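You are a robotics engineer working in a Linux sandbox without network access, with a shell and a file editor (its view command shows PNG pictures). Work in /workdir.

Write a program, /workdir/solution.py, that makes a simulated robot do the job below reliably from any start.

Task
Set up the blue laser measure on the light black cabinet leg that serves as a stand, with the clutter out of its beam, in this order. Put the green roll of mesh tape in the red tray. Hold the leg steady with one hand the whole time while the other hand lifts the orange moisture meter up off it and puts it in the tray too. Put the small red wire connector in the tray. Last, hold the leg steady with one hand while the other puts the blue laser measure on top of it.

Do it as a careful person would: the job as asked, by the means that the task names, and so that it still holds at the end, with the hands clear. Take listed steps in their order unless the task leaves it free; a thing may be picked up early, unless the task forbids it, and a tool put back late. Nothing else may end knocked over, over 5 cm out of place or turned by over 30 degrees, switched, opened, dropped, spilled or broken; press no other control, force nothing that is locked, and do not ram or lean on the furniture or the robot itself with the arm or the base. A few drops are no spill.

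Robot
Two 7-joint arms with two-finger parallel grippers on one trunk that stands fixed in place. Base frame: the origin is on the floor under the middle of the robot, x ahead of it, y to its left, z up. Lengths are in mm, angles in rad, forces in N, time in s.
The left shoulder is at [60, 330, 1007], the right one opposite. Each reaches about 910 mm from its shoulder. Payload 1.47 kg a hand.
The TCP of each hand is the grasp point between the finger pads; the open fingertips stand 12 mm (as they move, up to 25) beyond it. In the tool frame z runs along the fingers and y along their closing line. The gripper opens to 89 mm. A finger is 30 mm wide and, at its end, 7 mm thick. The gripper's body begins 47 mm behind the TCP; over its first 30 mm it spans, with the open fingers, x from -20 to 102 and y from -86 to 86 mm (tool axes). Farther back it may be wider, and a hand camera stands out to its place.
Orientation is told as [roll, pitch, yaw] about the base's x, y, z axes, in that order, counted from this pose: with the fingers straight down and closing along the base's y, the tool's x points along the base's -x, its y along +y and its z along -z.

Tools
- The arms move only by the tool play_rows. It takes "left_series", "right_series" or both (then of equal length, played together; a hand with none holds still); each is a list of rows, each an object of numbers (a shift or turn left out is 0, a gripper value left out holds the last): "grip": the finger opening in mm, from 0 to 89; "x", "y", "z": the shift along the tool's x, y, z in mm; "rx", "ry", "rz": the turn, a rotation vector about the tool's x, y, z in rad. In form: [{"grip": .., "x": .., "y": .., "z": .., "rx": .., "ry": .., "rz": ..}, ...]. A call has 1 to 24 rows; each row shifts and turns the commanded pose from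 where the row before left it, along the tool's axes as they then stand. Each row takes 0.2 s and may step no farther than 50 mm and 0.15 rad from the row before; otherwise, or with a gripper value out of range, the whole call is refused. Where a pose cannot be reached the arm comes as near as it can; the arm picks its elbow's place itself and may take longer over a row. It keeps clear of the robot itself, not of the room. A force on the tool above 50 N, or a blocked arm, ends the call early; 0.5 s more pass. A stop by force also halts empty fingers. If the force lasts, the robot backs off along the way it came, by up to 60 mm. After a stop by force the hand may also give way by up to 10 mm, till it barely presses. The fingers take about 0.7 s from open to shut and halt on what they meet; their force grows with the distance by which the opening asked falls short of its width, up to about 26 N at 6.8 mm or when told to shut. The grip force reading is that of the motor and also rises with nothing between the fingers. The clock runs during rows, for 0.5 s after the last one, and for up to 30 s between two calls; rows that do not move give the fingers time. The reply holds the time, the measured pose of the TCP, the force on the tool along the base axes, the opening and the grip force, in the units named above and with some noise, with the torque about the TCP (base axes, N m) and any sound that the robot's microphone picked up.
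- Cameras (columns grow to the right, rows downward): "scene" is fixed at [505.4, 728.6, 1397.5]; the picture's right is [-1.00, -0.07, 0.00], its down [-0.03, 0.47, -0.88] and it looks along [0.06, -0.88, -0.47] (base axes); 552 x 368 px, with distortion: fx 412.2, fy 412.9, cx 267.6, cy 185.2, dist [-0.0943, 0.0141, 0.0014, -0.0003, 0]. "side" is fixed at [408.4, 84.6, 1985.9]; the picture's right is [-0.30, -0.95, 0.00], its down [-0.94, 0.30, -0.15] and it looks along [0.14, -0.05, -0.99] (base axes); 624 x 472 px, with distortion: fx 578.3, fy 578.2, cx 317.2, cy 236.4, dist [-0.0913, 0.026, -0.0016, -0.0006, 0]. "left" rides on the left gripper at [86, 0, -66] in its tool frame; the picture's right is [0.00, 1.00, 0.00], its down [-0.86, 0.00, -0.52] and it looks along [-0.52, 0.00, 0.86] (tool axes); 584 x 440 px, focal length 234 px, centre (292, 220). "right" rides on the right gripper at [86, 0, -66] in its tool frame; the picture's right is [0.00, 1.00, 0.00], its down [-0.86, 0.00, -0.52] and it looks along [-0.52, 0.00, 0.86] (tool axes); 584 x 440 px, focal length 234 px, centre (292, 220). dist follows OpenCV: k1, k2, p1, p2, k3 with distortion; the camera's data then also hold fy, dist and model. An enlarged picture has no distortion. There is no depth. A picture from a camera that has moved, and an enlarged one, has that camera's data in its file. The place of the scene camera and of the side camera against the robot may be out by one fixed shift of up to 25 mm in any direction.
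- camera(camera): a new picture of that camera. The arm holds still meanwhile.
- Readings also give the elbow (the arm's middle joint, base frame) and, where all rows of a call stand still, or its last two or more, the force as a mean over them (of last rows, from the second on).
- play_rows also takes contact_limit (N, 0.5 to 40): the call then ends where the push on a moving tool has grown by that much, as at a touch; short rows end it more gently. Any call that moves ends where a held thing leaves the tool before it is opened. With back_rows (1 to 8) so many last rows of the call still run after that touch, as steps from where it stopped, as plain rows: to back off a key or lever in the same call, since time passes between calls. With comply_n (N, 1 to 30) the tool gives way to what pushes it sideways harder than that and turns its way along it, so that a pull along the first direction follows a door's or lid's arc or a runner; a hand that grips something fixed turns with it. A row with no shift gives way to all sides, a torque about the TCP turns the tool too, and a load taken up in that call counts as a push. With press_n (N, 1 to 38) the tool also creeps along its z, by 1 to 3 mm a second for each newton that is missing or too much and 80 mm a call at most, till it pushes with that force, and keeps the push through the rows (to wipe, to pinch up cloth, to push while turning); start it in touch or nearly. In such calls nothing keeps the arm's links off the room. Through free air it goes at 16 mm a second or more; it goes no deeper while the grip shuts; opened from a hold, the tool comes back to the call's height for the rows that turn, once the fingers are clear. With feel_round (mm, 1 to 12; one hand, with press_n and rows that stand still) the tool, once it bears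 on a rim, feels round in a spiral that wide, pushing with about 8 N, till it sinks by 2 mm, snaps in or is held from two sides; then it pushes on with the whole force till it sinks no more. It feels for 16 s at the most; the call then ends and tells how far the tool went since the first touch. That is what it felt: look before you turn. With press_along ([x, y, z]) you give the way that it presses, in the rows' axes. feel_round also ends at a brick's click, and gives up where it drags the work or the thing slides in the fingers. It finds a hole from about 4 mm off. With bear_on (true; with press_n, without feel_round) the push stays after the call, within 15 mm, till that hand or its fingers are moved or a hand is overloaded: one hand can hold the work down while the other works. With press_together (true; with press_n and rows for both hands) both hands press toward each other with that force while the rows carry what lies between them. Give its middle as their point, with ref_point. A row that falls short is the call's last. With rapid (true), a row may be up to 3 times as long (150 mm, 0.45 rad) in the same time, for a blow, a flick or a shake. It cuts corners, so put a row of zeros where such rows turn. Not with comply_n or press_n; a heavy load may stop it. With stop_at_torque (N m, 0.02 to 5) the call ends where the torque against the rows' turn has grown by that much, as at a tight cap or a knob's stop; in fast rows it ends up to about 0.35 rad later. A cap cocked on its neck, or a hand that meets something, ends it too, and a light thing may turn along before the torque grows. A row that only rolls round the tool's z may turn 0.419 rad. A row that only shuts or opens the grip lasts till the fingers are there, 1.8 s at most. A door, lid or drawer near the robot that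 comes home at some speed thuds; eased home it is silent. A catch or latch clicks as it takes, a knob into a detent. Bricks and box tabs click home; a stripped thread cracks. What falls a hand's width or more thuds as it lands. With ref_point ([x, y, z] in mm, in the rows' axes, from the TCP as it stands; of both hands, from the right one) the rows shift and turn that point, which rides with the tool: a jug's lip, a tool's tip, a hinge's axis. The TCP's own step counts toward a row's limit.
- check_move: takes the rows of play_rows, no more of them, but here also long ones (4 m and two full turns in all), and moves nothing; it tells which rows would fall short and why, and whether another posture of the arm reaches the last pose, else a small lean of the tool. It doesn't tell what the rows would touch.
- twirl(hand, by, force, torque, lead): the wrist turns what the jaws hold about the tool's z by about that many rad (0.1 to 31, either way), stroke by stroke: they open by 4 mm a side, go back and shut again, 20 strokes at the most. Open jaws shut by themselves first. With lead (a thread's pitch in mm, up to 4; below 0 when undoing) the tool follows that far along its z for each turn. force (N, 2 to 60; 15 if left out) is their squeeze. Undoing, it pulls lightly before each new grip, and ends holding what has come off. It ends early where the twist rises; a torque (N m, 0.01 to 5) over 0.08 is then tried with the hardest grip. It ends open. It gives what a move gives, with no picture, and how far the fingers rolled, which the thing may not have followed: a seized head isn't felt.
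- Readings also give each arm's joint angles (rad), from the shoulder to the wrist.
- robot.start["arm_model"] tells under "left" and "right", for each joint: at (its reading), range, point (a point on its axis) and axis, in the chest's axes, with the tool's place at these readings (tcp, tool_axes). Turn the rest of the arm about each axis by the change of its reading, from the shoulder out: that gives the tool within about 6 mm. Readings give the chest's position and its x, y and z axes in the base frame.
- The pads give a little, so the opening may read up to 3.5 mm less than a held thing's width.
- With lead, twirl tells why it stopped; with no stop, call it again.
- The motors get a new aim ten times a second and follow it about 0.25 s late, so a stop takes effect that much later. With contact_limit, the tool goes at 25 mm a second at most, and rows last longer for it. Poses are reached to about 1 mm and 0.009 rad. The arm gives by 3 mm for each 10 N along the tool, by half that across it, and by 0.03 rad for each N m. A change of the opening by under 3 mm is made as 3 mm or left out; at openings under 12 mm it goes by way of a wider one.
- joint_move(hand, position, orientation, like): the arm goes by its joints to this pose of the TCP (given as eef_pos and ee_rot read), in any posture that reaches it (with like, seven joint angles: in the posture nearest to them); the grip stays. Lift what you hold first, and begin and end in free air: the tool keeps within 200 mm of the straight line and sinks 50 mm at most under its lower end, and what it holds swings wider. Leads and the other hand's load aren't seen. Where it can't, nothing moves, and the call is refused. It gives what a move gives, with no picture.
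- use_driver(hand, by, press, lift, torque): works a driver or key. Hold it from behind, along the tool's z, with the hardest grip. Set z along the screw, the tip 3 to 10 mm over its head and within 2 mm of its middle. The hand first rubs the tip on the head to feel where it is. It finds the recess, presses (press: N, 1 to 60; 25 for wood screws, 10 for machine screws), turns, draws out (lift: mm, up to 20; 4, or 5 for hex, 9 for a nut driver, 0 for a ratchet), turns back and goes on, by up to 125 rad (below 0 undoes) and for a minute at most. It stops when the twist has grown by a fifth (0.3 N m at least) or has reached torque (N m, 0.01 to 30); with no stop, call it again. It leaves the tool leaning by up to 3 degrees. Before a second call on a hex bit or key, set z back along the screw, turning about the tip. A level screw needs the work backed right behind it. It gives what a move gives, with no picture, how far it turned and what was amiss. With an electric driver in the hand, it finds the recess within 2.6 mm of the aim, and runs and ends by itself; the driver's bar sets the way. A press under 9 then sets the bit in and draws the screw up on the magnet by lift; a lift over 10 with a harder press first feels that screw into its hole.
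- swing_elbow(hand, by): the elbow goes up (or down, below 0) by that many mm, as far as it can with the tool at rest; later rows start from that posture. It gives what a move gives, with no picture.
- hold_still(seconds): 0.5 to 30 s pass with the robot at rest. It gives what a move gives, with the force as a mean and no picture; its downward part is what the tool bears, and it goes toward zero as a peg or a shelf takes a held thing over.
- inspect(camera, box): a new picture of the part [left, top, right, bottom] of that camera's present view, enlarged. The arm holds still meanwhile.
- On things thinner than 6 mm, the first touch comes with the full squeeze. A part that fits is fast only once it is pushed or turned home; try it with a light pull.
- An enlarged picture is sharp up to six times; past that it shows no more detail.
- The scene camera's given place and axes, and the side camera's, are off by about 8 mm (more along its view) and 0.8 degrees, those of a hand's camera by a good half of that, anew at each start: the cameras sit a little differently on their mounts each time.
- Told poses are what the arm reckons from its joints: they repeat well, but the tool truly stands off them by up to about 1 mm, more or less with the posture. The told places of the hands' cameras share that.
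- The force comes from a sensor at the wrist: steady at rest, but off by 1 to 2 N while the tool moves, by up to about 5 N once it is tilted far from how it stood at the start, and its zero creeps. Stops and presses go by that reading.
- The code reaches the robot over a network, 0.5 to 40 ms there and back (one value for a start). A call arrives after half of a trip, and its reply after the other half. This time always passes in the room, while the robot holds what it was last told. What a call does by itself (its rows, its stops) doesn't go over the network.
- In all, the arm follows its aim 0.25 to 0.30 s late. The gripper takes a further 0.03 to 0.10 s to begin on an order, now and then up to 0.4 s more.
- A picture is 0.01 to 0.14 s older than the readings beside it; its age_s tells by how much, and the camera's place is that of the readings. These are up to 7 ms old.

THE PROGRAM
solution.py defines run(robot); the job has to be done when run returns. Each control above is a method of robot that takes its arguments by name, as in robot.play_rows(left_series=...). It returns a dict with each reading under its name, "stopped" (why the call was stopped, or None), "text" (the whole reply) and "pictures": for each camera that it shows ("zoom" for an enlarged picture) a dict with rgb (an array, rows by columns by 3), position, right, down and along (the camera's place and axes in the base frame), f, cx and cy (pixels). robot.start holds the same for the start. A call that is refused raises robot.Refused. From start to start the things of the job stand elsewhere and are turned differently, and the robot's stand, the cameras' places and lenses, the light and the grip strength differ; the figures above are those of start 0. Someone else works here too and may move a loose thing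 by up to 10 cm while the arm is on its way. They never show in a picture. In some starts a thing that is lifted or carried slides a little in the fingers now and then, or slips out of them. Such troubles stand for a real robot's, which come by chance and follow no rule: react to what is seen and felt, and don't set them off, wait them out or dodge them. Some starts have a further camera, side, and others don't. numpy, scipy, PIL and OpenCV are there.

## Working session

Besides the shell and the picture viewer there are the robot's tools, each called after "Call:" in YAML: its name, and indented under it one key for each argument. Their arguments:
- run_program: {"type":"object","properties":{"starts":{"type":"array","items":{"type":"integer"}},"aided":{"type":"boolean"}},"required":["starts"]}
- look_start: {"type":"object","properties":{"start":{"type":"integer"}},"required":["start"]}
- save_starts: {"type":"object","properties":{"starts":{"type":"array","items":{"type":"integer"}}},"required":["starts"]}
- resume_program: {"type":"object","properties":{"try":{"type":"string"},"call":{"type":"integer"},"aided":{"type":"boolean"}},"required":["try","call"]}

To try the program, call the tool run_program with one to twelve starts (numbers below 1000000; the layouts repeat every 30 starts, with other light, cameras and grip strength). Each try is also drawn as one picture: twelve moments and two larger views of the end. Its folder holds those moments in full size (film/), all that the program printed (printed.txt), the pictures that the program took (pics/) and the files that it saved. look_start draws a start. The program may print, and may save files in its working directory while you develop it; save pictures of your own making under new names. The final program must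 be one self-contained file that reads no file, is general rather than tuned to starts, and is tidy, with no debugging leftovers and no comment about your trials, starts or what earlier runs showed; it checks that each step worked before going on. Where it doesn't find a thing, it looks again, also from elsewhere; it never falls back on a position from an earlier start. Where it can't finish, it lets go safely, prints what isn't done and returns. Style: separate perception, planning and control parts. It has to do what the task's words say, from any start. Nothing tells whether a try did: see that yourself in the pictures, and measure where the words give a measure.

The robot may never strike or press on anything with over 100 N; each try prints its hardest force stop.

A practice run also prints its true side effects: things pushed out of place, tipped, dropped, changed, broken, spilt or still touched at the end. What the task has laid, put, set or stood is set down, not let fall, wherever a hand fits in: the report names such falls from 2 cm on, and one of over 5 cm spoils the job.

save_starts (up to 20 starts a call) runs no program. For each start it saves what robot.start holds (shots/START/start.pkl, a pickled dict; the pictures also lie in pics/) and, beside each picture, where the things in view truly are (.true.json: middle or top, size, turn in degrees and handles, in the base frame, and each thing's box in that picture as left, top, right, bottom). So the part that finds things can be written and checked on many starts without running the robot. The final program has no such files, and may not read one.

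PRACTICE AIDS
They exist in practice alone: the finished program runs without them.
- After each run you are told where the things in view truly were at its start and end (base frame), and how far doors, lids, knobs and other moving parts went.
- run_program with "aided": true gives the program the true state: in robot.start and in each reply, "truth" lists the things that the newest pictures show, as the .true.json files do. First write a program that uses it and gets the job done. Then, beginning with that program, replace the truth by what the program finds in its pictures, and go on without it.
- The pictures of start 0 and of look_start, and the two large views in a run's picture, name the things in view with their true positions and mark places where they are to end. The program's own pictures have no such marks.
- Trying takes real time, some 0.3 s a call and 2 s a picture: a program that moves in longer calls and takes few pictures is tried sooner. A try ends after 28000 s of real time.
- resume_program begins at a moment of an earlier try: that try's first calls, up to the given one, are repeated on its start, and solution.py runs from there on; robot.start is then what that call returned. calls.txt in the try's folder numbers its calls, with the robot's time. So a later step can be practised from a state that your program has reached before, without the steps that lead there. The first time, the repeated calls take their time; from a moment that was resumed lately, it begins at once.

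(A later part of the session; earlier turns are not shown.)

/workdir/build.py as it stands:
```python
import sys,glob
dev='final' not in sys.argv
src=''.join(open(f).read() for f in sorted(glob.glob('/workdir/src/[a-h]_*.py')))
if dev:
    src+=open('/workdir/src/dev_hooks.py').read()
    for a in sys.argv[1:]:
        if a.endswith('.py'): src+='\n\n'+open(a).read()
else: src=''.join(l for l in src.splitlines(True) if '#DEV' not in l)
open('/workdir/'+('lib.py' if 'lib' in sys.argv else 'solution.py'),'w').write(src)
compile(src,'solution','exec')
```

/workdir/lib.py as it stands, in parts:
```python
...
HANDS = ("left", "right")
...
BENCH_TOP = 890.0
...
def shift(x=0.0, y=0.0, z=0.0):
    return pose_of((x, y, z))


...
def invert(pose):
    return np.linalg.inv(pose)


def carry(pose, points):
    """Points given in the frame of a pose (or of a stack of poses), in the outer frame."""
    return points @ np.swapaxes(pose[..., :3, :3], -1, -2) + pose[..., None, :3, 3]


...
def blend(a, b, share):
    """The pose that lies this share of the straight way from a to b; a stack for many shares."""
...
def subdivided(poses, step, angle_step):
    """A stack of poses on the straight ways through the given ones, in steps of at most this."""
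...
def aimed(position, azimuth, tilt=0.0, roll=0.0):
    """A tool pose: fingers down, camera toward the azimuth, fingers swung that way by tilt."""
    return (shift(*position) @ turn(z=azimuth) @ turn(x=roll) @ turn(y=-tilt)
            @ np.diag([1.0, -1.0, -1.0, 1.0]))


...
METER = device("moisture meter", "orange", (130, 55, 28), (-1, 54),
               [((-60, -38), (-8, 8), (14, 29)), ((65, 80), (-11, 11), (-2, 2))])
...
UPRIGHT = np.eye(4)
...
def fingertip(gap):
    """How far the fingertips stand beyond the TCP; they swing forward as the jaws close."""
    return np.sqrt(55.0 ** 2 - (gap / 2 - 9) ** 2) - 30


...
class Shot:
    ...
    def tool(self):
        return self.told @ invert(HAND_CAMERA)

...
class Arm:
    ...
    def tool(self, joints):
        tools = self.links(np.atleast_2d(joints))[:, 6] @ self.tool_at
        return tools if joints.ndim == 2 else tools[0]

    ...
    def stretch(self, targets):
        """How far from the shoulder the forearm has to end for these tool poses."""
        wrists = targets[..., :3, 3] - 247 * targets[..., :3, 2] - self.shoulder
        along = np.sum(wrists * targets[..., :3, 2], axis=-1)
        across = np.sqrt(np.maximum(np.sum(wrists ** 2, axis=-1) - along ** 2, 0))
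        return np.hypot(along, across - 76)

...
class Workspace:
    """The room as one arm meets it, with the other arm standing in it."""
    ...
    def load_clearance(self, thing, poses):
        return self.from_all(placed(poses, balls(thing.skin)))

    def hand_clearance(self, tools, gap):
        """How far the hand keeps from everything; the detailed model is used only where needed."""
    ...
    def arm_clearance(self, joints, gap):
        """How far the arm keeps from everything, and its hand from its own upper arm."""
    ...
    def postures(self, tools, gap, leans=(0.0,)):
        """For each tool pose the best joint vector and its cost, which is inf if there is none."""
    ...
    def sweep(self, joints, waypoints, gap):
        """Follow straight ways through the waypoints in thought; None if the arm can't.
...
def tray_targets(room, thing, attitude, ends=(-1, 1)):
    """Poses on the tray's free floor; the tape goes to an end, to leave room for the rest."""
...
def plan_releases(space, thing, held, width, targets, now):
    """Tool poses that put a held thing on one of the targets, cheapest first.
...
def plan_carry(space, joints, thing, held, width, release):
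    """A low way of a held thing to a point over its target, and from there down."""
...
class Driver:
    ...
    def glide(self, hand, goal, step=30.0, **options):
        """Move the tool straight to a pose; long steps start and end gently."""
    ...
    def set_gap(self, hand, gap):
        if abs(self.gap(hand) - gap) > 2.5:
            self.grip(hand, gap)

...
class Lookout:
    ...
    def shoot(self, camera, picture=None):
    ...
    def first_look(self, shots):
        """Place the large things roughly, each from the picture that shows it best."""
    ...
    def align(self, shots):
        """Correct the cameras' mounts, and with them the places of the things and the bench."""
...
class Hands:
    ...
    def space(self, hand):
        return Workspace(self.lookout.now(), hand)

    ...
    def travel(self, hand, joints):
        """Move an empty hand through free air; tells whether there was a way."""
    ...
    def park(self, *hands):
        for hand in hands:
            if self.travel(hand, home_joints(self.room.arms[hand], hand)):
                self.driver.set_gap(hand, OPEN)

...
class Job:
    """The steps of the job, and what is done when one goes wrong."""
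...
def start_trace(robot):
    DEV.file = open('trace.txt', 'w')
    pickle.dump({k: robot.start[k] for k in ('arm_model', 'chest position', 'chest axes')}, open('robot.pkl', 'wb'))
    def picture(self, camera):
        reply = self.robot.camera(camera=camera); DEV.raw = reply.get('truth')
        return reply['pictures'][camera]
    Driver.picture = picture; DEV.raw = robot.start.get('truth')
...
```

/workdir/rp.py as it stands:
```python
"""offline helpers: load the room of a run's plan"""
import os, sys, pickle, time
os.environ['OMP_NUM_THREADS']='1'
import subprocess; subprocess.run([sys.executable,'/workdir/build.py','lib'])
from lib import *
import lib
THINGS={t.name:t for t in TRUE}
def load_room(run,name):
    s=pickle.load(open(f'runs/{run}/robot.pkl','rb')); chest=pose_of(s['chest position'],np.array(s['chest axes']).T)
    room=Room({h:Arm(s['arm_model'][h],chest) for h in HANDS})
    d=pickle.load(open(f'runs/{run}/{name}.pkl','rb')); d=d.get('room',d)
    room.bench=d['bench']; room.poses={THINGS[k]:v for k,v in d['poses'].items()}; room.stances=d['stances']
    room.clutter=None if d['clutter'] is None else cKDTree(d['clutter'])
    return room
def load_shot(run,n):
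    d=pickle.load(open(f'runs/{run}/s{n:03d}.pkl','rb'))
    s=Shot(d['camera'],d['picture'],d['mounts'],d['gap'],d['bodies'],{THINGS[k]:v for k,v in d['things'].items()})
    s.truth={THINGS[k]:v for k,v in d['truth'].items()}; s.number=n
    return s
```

View /workdir/v/show.png

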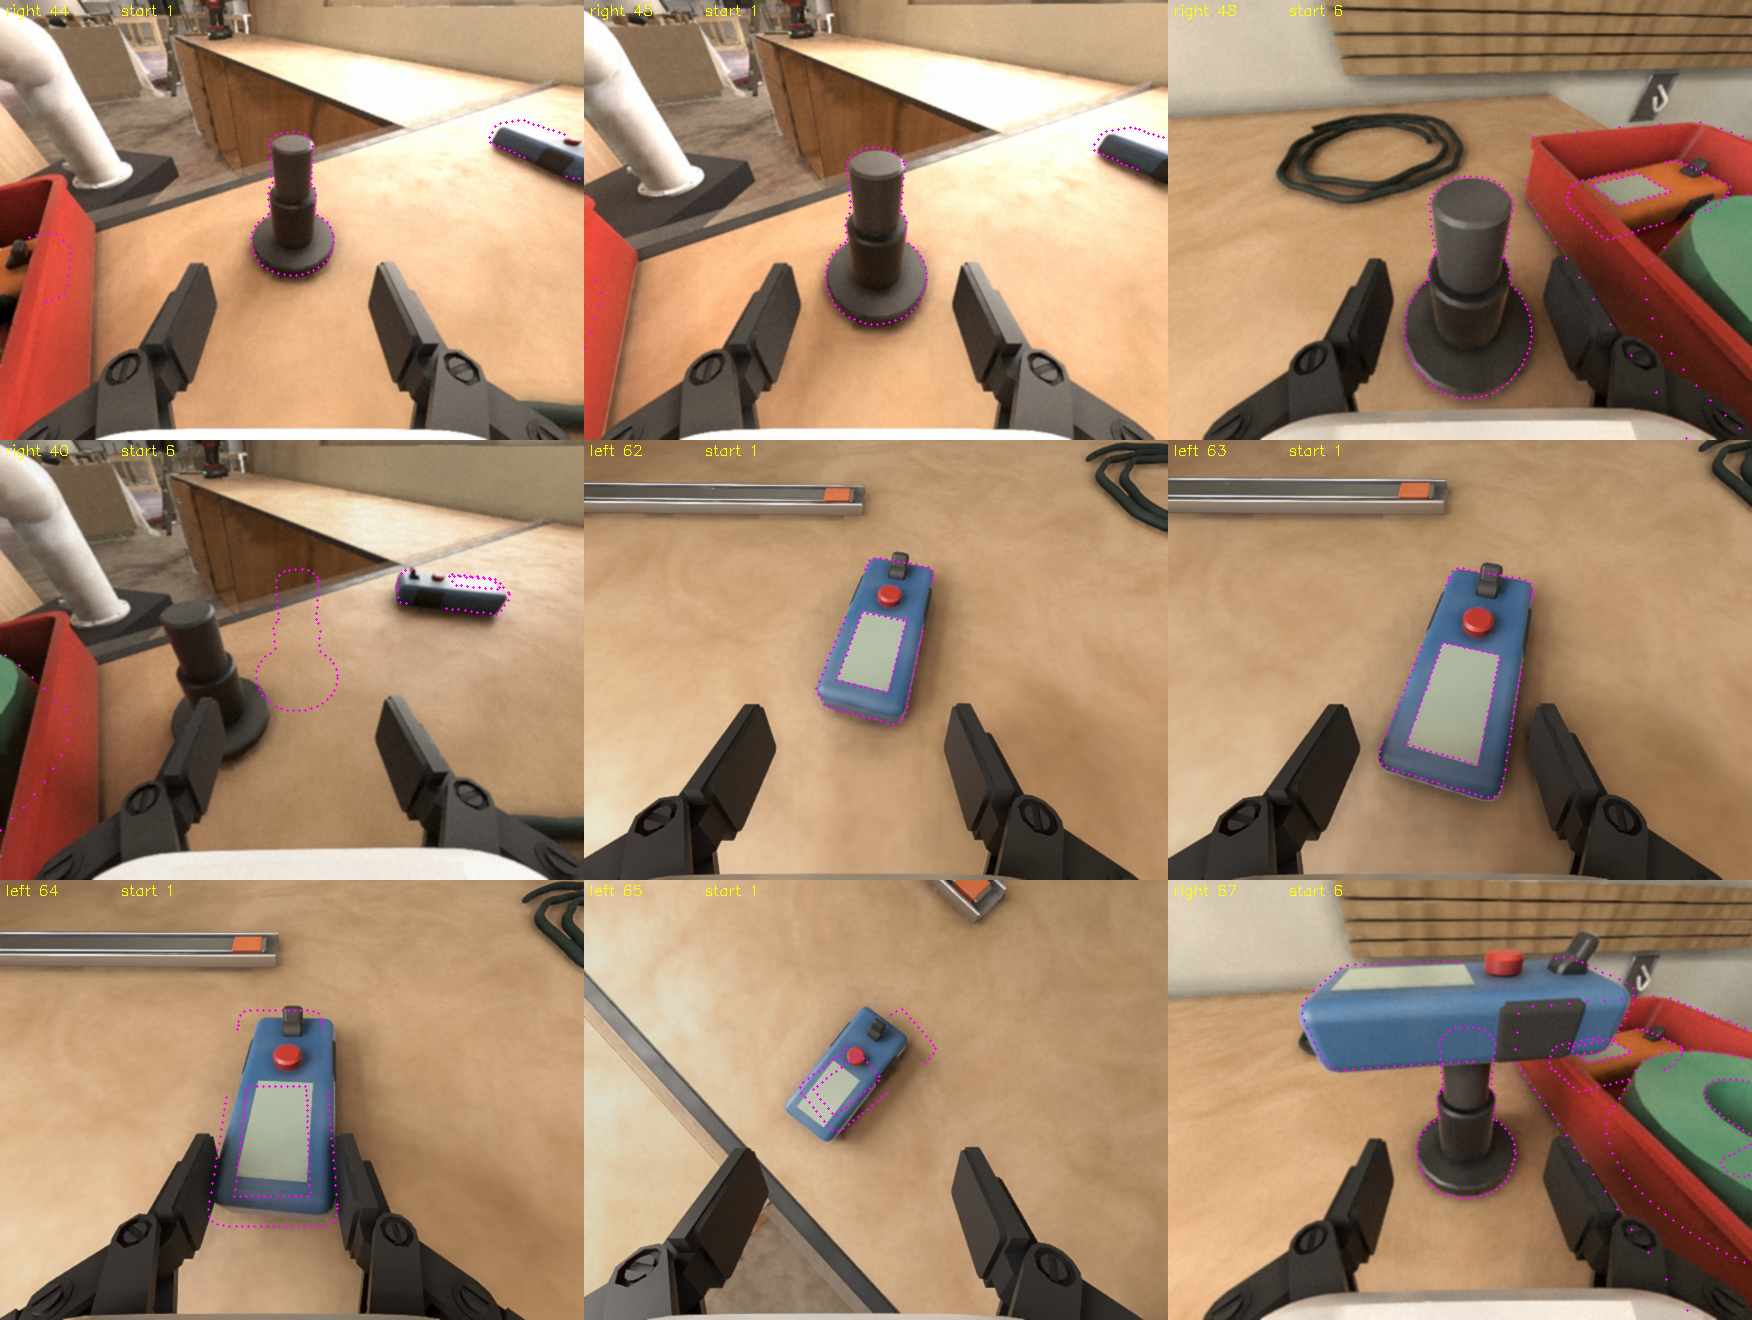

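```bash
cd /workdir && cat > q3.py <<'EOF'
from rp import *
for run,n,thing,w in (('015_start3',27,METER,56),('015_start5',27,METER,55.4),('015_start11',28,METER,54.7)):
    room=load_room(run,'s%03d'%(n+1)); s=load_shot(run,n+1); room.poses.pop(thing,None)
    held=invert(s.tool)@s.things[thing]; hand=s.camera
    sp=Workspace(room,hand); J=room.stances[hand][0]; tool=sp.arm.tool(J)
    T=tray_targets(room,thing,UPRIGHT); print(run,len(T[0]),'tool err',(tool-s.tool)[:3,3],'load',sp.load_clearance(thing,(tool@held)[None]),'hand',sp.hand_clearance(tool[None],w),'arm',sp.arm_clearance(J[None],w))
    R=plan_releases(sp,thing,held,w,T,tool); print(len(R),[(round(float(r.cost),2),r.short) for r in R[:5]])
    for r in R[:3]:
        print(plan_carry(sp,J,thing,held,w,r) is not None)
        goal_foot = carry(r.tool @ held, thing.skin)[:, 2].min()
        levels=BENCH_TOP+np.array([74,86,114,145]); overs=np.array([shift(z=level - goal_foot) @ r.tool for level in levels])
        print(' posture',sp.postures(overs,w)[1],'hand',sp.hand_clearance(overs,w),'range',sp.arm.stretch(overs))
        for over in overs:
            wp=[tool,blend(tool,over,.5),over]; res=sp.sweep(J,wp+[r.tool],w)
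            print('   load',sp.load_clearance(thing, subdivided(wp, 15, 0.15) @ held).min(), res and res.clearance)
EOF
python q3.py
```

```text
015_start3 160 tool err [-1.6 -2.2  1.1] load [14.8] hand [15.4] arm [19.1]
9 [(0.73, 0), (0.77, 0), (0.81, 0), (0.86, 0), (0.9, 0)]
False
 posture [ 0.  0. inf inf] hand [ 16.4  16.3  -9.8 -28.7] range [412.4 418.7 434.3 452.9]
   load 0.6787741690802704 1.4547749572034263
   load 2.9287741690798157 None
   load 7.735385746327779 None
   load 9.82458496417349 None
False
 posture [ 0.  0. inf inf] hand [ 16.4  17.3  -4.7 -19.7] range [411.9 418.2 433.9 452.6]
   load 1.3522113387192576 1.1356067309859128
   load 2.9156826692091045 None
   load 7.725772521770978 None
   load 9.999923489835673 None
False
 posture [ 0.  0. inf inf] hand [ 16.4  16.6  -9.2 -27.5] range [408.1 414.5 430.2 449.1]
   load 1.3642371249396774 1.4547749573181363
   load 2.928773892160393 None
   load 7.7353855617149065 None
   load 9.985000484793769 None
015_start5 160 tool err [ 1.2 -0.4  0.7] load [13.5] hand [-0.1] arm [20.4]
15 [(0.41, 0), (0.44, 0), (0.51, 0), (0.58, 0), (0.59, 0)]
False
 posture [0. 0. 0. 0.] hand [20.3 25.  25.  25. ] range [310.3 317.6 335.9 357.6]
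   load 0.9902296611892378 None
   load 4.184048976295125 None
   load 4.5876645144066135 None
   load 3.1221331325321913 None
False
 posture [0. 0. 0. 0.] hand [20.3 25.  25.  25. ] range [313.1 320.4 338.6 360.2]
   load 0.02099420318165457 None
   load 3.4763058145034833 None
   load 3.4633800604926677 None
   load 2.3275087898902775 None
False
 posture [0. 0. 0. 0.] hand [20.3 25.  25.  25. ] range [305.9 313.3 331.8 353.8]
   load 0.34586221183898047 None
   load 3.7166648904384623 None
   load 5.823037327281469 None
   load 3.8302440001760694 None
015_start11 160 tool err [-0.4 -1.3  0.4] load [11.1] hand [-0.3] arm [15.]
15 [(2.01, 5), (2.07, 0), (2.08, 0), (2.14, 5), (2.22, 5)]
False
 posture [0.5 inf inf inf] hand [ 19.8  22.7  -3.3 -34.3] range [394.  401.1 418.3 438.7]
   load 5.480309769297037 None
   load 7.116673405660549 None
   load 10.614758131483427 None
   load 11.148692495159757 None
False
 posture [0.2 0.2 0.1 0.1] hand [25. 25. 25. 25.] range [354.7 362.6 382.  404.5]
   load 5.418399388015587 None
   load 7.054763024378985 None
   load 10.750551396575815 None
   load 11.148692495159757 None
False
 posture [0.2 0.2 0.1 0.1] hand [25. 25. 25. 25.] range [354.2 362.1 381.5 404. ]
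   load 5.41839974799143 None
   load 7.054763384354828 None
   load 10.750551636559749 None
   load 11.148692495159757 None
```

```bash
cd /workdir && cat > x_sheet.py <<'EOF'
def run(robot):
    start_trace(robot)
    job = Job(robot); lookout, room, hands, driver = job.lookout, job.room, job.hands, job.driver
    shots = [lookout.shoot(*pair) for pair in driver.readings["pictures"].items()]
    lookout.first_look(shots); lookout.align(shots); hands.park(*HANDS)
    hand = 'right'; arm = room.arms[hand]
    for x, z in ((-200, 470), (-100, 445)):
        tool = room.bench @ aimed((x, 150, z), np.pi / 2, 1.45)
        joints, cost = hands.space(hand).postures(tool[None], 0, leans=(0, .7, -.7))
        print(cost, hands.travel(hand, joints[0])); driver.set_gap(hand, 0)
        lookout.shoot(hand)
        print(driver.glide(hand, tool @ shift(z=100), step=5, contact_limit=3), (invert(room.bench) @ driver.tool(hand))[:3, 3], fingertip(0), driver.readings['right_wrist_force'])
        lookout.shoot(hand); lookout.shoot('scene')
        driver.glide(hand, tool, step=15)
EOF
python build.py x_sheet.py
```

```text
(no output)
```

Call:
run_program:
  starts: [5]
  aided: true

```text
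start 5: the program ran to its end; ended at 30 s after 18 calls; force stops 0; side effects: none; picture: runs/016_start5/film.png
truly, at the start (base frame, mm): mesh tape middle [750.0, -293.0, 915.0], turned 40.0 degrees; punch list tray top [454.0, -75.0, 894.0], turned -43.0 degrees; cabinet leg middle [699.0, 79.0, 940.0], turned -135.0 degrees; moisture meter middle [694.0, 73.0, 1004.0], turned -135.0 degrees; wire connector middle [637.0, -145.0, 903.0], turned 50.0 degrees; laser measure middle [723.0, 218.0, 905.0], turned -3.0 degrees; punch list tray middle [454.0, -75.0, 920.0], turned -43.0 degrees; moisture meter power switch middle [735.0, 114.0, 1025.0], turned to -0.0 degrees (shut 0.0, open 50.0)
truly, at the end (base frame, mm): mesh tape middle [750.0, -293.0, 915.0], turned 40.0 degrees; punch list tray top [454.0, -75.0, 894.0], turned -43.0 degrees; cabinet leg middle [699.0, 79.0, 940.0], turned -135.0 degrees; moisture meter middle [694.0, 73.0, 1004.0], turned -135.0 degrees; wire connector middle [637.0, -145.0, 903.0], turned 50.0 degrees; laser measure middle [723.0, 218.0, 905.0], turned -3.0 degrees; punch list tray middle [454.0, -75.0, 920.0], turned -43.0 degrees
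truly, parts that move: moisture meter power switch turns from 0 (shut) to 50 (open) degrees: -0 at the start, -0 to -0 on the way, -0 at the end
[0.2] True
stopped in row 10 (right hand): the force on the tool changed by as much as was asked; the commanded pose now lies on the row's line, as far along as the tool got [-199.7  191.5  464.9] 24.258639865002145 [-0.4, 0.3, -0.1]
[0.2] True
stopped in row 11 (right hand): the force on the tool changed by as much as was asked; the commanded pose now lies on the row's line, as far along as the tool got [-99.2 197.  438.9] 24.258639865002145 [-0.8, -0.1, -0.3]
```

```bash
cd /workdir && cat > x_sheet.py <<'EOF'
def run(robot):
    start_trace(robot)
    job = Job(robot); lookout, room, hands, driver = job.lookout, job.room, job.hands, job.driver
    shots = [lookout.shoot(*pair) for pair in driver.readings["pictures"].items()]
    lookout.first_look(shots); lookout.align(shots); hands.park(*HANDS)
    hand = 'right'; out = []
    tool = room.bench @ aimed((-60, 160, 390), np.pi / 2, 1.57)
    joints, cost = hands.space(hand).postures(tool[None], 0, leans=(0, .7, -.7))
    hands.travel(hand, joints[0]); driver.set_gap(hand, 0)
    for x in (-20, -80, -160, -240, -300, -360, -420):
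        tool = room.bench @ aimed((x, 222, 392), np.pi / 2, 1.57)
        driver.glide(hand, tool, step=25)
        s = driver.glide(hand, shift(z=75) @ tool, step=3.5, contact_limit=2)
        p = (invert(room.bench) @ driver.tool(hand))[:3, 3]; out.append('%s x%.0f y%.0f z%.0f' % (bool(s), p[0], p[1], p[2] + 15))
        driver.glide(hand, tool, step=20)
    print(out)
EOF
python build.py x_sheet.py
```

```text
(no output)
```

Call:
run_program:
  starts: [5,3]
  aided: true

```text
start 5: the program ran to its end; ended at 50 s after 28 calls; force stops 0; side effects: none; picture: runs/017_start5/film.png
truly, at the start (base frame, mm): mesh tape middle [750.0, -293.0, 915.0], turned 40.0 degrees; punch list tray top [454.0, -75.0, 894.0], turned -43.0 degrees; cabinet leg middle [699.0, 79.0, 940.0], turned -135.0 degrees; moisture meter middle [694.0, 73.0, 1004.0], turned -135.0 degrees; wire connector middle [637.0, -145.0, 903.0], turned 50.0 degrees; laser measure middle [723.0, 218.0, 905.0], turned -3.0 degrees; punch list tray middle [454.0, -75.0, 920.0], turned -43.0 degrees; moisture meter power switch middle [735.0, 114.0, 1025.0], turned to -0.0 degrees (shut 0.0, open 50.0)
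truly, at the end (base frame, mm): mesh tape middle [750.0, -293.0, 915.0], turned 40.0 degrees; punch list tray top [454.0, -75.0, 894.0], turned -43.0 degrees; cabinet leg middle [699.0, 79.0, 940.0], turned -135.0 degrees; moisture meter middle [694.0, 73.0, 1004.0], turned -135.0 degrees; wire connector middle [637.0, -145.0, 903.0], turned 50.0 degrees; laser measure middle [723.0, 218.0, 905.0], turned -3.0 degrees; moisture meter power switch middle [735.0, 114.0, 1025.0], turned to -0.0 degrees (shut 0.0, open 50.0); laser measure power switch middle [674.0, 220.0, 927.0], turned to 0.0 degrees (shut 0.0, open 50.0); laser measure measure key middle [706.0, 219.0, 924.0], slid to -0.0 (shut 0.0, open 4.0); punch list tray middle [454.0, -75.0, 920.0], turned -43.0 degrees; green cord middle [846.0, -77.0, 894.0]
truly, parts that move: moisture meter power switch turns from 0 (shut) to 50 (open) degrees: -0 at the start, -0 to -0 on the way, -0 at the end; laser measure power switch turns from 0 (shut) to 50 (open) degrees: 0 at the start, 0 to 0 on the way, 0 at the end; laser measure measure key slides from 0 (shut) to 4 (open) mm: -0 at the start, -0 to -0 on the way, -0 at the end
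['True x-19 y222 z450', 'True x-81 y222 z430', 'True x-160 y222 z422', 'True x-241 y221 z426', 'False x-298 y222 z426', 'False x-306 y222 z407', 'False x-309 y223 z407']

start 3: the program ran to its end; ended at 50 s after 28 calls; force stops 0; side effects: none; picture: runs/017_start3/film.png
truly, at the start (base frame, mm): mesh tape middle [682.0, -296.0, 915.0], turned 103.0 degrees; punch list tray top [446.0, -44.0, 894.0], turned 147.0 degrees; cabinet leg middle [622.0, 156.0, 940.0], turned -135.0 degrees; moisture meter middle [616.0, 151.0, 1004.0], turned -135.0 degrees; wire connector middle [542.0, 91.0, 903.0], turned 169.0 degrees; laser measure middle [836.0, 328.0, 905.0], turned -74.0 degrees; moisture meter power switch middle [657.0, 192.0, 1025.0], turned to -0.0 degrees (shut 0.0, open 50.0); punch list tray middle [446.0, -44.0, 920.0], turned 147.0 degrees
truly, at the end (base frame, mm): mesh tape middle [682.0, -296.0, 915.0], turned 103.0 degrees; punch list tray top [446.0, -44.0, 894.0], turned 147.0 degrees; cabinet leg middle [622.0, 156.0, 940.0], turned -135.0 degrees; moisture meter middle [616.0, 151.0, 1004.0], turned -135.0 degrees; wire connector middle [542.0, 91.0, 903.0], turned 169.0 degrees; laser measure middle [836.0, 328.0, 905.0], turned -74.0 degrees; moisture meter power switch middle [657.0, 192.0, 1025.0], turned to -0.0 degrees (shut 0.0, open 50.0); punch list tray middle [446.0, -44.0, 920.0], turned 147.0 degrees; green cord middle [811.0, -41.0, 894.0]
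truly, parts that move: moisture meter power switch turns from 0 (shut) to 50 (open) degrees: -0 at the start, -0 to -0 on the way, -0 at the end
['True x-20 y222 z449', 'True x-80 y222 z430', 'True x-160 y222 z421', 'True x-240 y222 z426', 'False x-292 y223 z415', 'False x-298 y223 z410', 'False x-300 y224 z409']
```

```bash
cd /workdir && grep -B6 "SETBACK" runs/015_start4/trace.txt | cut -c1-140; grep -B4 "SETBACK the cab" runs/015_start7/trace.txt | cut -c1-140;  grep -B5 "SETBACK the mesh" runs/015_start1/trace.txt | cut -c1-140; echo; sed -n '/gripped mesh/,/===== wire/p' runs/015_start10/trace.txt | grep -v "fit [mlc]\|joint" | cut -c1-140 | awk 'NR<22 || /tray|set down|deliv/'; for s in 0 1 2 3 4 5 6 7 8 9 10 11 12; do grep -h "set down" runs/015_start$s/trace.txt 2>/dev/null | grep -v SETB| cut -c21- | tr '\n' ' '; echo; done
```

```text
132.4|  84       fit tray l21 [ 419.4 -205.2  920. ] 140 up 1 sup 0.77 view 0.87 moved 2.89 err [-0.6 -3.2 -0. ]
132.4|  84       fit meter l21 [ 667.7  -32.3 1004. ] -135 up 1 sup 0.95 view 1.00 moved 1.11 err [-0.6 -0.6 -0. ]
132.4|  84       fit leg l21 [668.4 -33.  940. ] 0 up 1 sup 0.74 view 0.65 moved 1.47 err [ 0.4 -1.   0. ]
132.4|  84       fit connector l21 [782.   -1.8 898. ] -134 up 0 sup 0.08 view 0.55 moved 1.31 err [ 0.  -5.8 -5. ]
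132.4|  84       spot connector l21 [781.7   4.8 903. ] 0 up 1 sup 0.91 view 0.41 moved 7.56 err [-0.3  0.8  0. ]
132.4|  84       fit tape l21 [ 384.2 -176.1  919. ] -100 up 1 sup 0.77 view 0.50 moved 1.82 err [2.2 0.9 0. ]
132.4|  84 SETBACK the wire connector has moved
116.4|  52       fit leg l22 [664.7  41.5 940. ] -0 up 1 sup 0.29 view 0.52 moved 1.30 err [ 0.7 -1.5  0. ]
116.4|  52       spot leg l22 none
116.4|  52       fit connector l22 [550.9   5.9 903. ] -0 up 1 sup 1.00 view 1.00 moved 0.68 err [ 0.9 -0.1 -0. ]
116.4|  52       fit tape l22 [460.2 -97.4 919. ] 95 up 1 sup 0.95 view 0.40 moved 1.30 err [2.2 0.6 0. ]
116.4|  52 SETBACK the cabinet leg is not where it was
 65.3|  37   > r joint 0 [ 471.6 -388.1 1083.8] F [-0.2  0.5 -0.3] g 72.00  dq 0.01  
 66.9|  37   > r joint 0 [ 632.6 -353.2 1013.2] F [-0.5  0.1  0. ] g 72.00  dq 0.02  
 66.9|  37       fit tray r13 [433.  -81.8 920. ] 135 up 1 sup 0.19 view 0.28 moved 2.79 err [-3.   0.2 -0. ]
 66.9|  37       fit tape r13 [ 632.3 -300.5  915. ] 0 up 1 sup 0.01 view 0.90 moved 0.51 err [-64.7  28.5   0. ]
 66.9|  37       spot tape r13 [ 680.4 -329.3  915. ] 0 up 1 sup 0.89 view 0.89 moved 55.62 err [-16.6  -0.3   0. ]
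 66.9|  37 SETBACK the mesh tape has moved

 64.8|  26 gripped mesh tape 41.60 44
 66.0|  26   > r play_ 3 [ 676.5 -368.7  935.5] F [-0.1  0.1 -2.1] g 41.60   
 66.0|  26 in hand mesh tape 0.75 0.48 1 [ 0.4 -2.1 -0.7] [-0.3  0.1 -2.1] s16 err [-0.5  1.  -0. ]
 66.0|  27 delivery 0.73 short 0 cl 7.99 [475.5 -58.7 919. ]
 68.0|  27   > r play_ 6 [ 676.5 -367.3 1006.2] F [ 0.  0. -2.] g 41.60   
 70.8|  27   > r play_ 11 [ 492.4 -253.9 1006.5] F [-0.1  0.  -1.8] g 41.60   
 73.0|  27   > r play_ 8 [ 485.9 -107.5 1006.1] F [-0.2  0.  -1.9] g 41.60   
 73.0|  27 in hand mesh tape 0.96 0.49 1 [ 0. -0.  0.] [-0.1  0.   0.1] s17 err [-0.9  0.2 -0.9]
 73.0|  27       fit tray r17 [511.5 -88.2 920. ] 135 up 1 sup 1.00 view 0.38 moved 1.33 err [-1.5 -0.2 -0. ]
 73.8|  27   > r play_ 1 [ 486.4 -108.4 1006.4] F [ 0.  -0.2 -1.9] g 41.60   
 77.4|  27   > r play_ 15 [ 485.9 -108.   932.5] F [ 0.   0.1 -1.9] g 41.60   
 79.2|  27   > r play_ 7 [ 486.9 -108.8  928.2] F [-0.1  0.1 -1.6] g 41.60  stopped in row 6 (right hand): the force on the tool changed by 
 79.2|  27 set down True [ 0.6 -0.6  0.6]
 81.7|  27   > r play_ 6 [ 486.6 -108.3  928.3] F [-0.2  0.   0. ] g 63.20   
 84.1|  27   > r play_ 9 [ 486.2 -108.6  998.2] F [0.1 0.  0. ] g 63.20   
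 84.1|  27       fit tray r18 [511.2 -88.2 920. ] 135 up 1 sup 0.73 view 0.49 moved 0.33 err [-1.8 -0.2 -0. ]
 84.1|  27       fit tape r18 [476.  -59.6 919. ] 15 up 1 sup 0.90 view 0.88 moved 1.10 err [ 0.   0.4 -0. ]
 90.2|  27   > r play_ 1 [ 221.7 -533.7 1057.2] F [0. 0. 0.] g 88.80   
 90.2|  27 ===== moisture meter
 90.2|  27       fit tray s19,s20 [510.3 -87.  920. ] 135 up 1 sup 0.61 view 0.71 moved 1.44 
 90.2|  27       fit tape s19,s20 [476.6 -60.5 919. ] 15 up 1 sup 0.89 view 1.00 moved 1.07 err [ 0.6 -0.5 -0. ]
101.1|  33       fit tray l21 [511.3 -87.9 920. ] 135 up 1 sup 0.79 view 0.83 moved 0.34 err [-1.7  0.1 -0. ]
103.5|  33       fit tray l22 [510.8 -88.5 920. ] 135 up 1 sup 0.58 view 0.79 moved 0.44 err [-2.2 -0.5 -0. ]
105.9|  33       fit tray l23 [510.4 -87.8 920. ] 135 up 1 sup 0.34 view 0.56 moved 0.91 err [-2.6  0.2 -0. ]
105.9|  33       spot tray l23 none
116.7|  35       fit tray r24 [511.1 -86.4 920. ] 135 up 1 sup 0.53 view 0.65 moved 1.84 err [-1.9  1.6 -0. ]
119.2|  35       fit tray r25 [510.2 -88.5 920. ] 135 up 1 sup 0.87 view 0.24 moved 0.99 err [-2.8 -0.5 -0. ]
127.7|  35 delivery 1.05 short 0 cl 2.86 [ 562.  -139.2  908. ]
133.9|  36       fit tray r28 [512.5 -86.5 920. ] 135 up 1 sup 1.00 view 0.23 moved 2.11 err [-0.5  1.5 -0. ]
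139.5|  36 set down True [-0.3 -0.1  0.2]
143.8|  36       fit tray r29 [512.3 -86.9 920. ] 135 up 1 sup 1.00 view 0.29 moved 1.68 err [-0.7  1.1 -0. ]
151.7|  36       fit tray l30 [510.5 -88.7 920. ] 135 up 1 sup 0.84 view 0.94 moved 0.86 err [-2.5 -0.7 -0. ]
True [ 0.2 -0.1  1.7] True [0.5 0.6 0.9] True [-0.3 -0.4 -0.4] True [ 0.2 -0.4 -0.3] True [ 0.6 -0.5 -0.2] True [ 0.1 -0.1 -0.2] True [ 0.5 -0.2  6.2] 
True [ 0.1 -0.3  0.5] True [-0.1  0.4 -0.2] True [-0.1 -0.1 -0.1] 

True [ 0.2 -0.4  2.8] 
True [ 0.2 -0.4  0.4] True [ 0.2 -0.2  0.2] False [-0.9 -0.1  0.3] True [ 0.2 -0.4 -1.2] 
True [-0.7 -0.2  0.8] 
True [-0.2  0.3  1.7] True [ 0.3 -0.6 -0.3] True [ 0.9 -0.   0.3] True [ 0.3  0.1 -1.3] 
True [-0.7  0.2  1.5] True [0.4 0.1 0.4] True [ 0.2 -0.3 -0.2] True [ 0.3  0.1 -0.5] 
True [ 0.4 -0.4  1.1] True [0.4 0.2 0.3] True [-0.2  0.6  0.7] True [-0.1 -0.7 -0.9] 
True [0.1 0.6 1.2] True [0.3 0.1 0.4] True [ 1.4 -0.1  0.1] True [ 0.4 -0.7 -0.2] 
True [ 0.6 -0.6  0.6] True [-0.3 -0.1  0.2] True [0.7 0.5 1.8] True [ 0.2 -0.5 -0.9] 
True [-0.  -0.6  0.9] 
True [-0.  -0.1  1.5] True [0.5 0.1 0.8] True [ 0.1 -0.2  1.4] True [ 0.4 -0.2 -0.6] 
```

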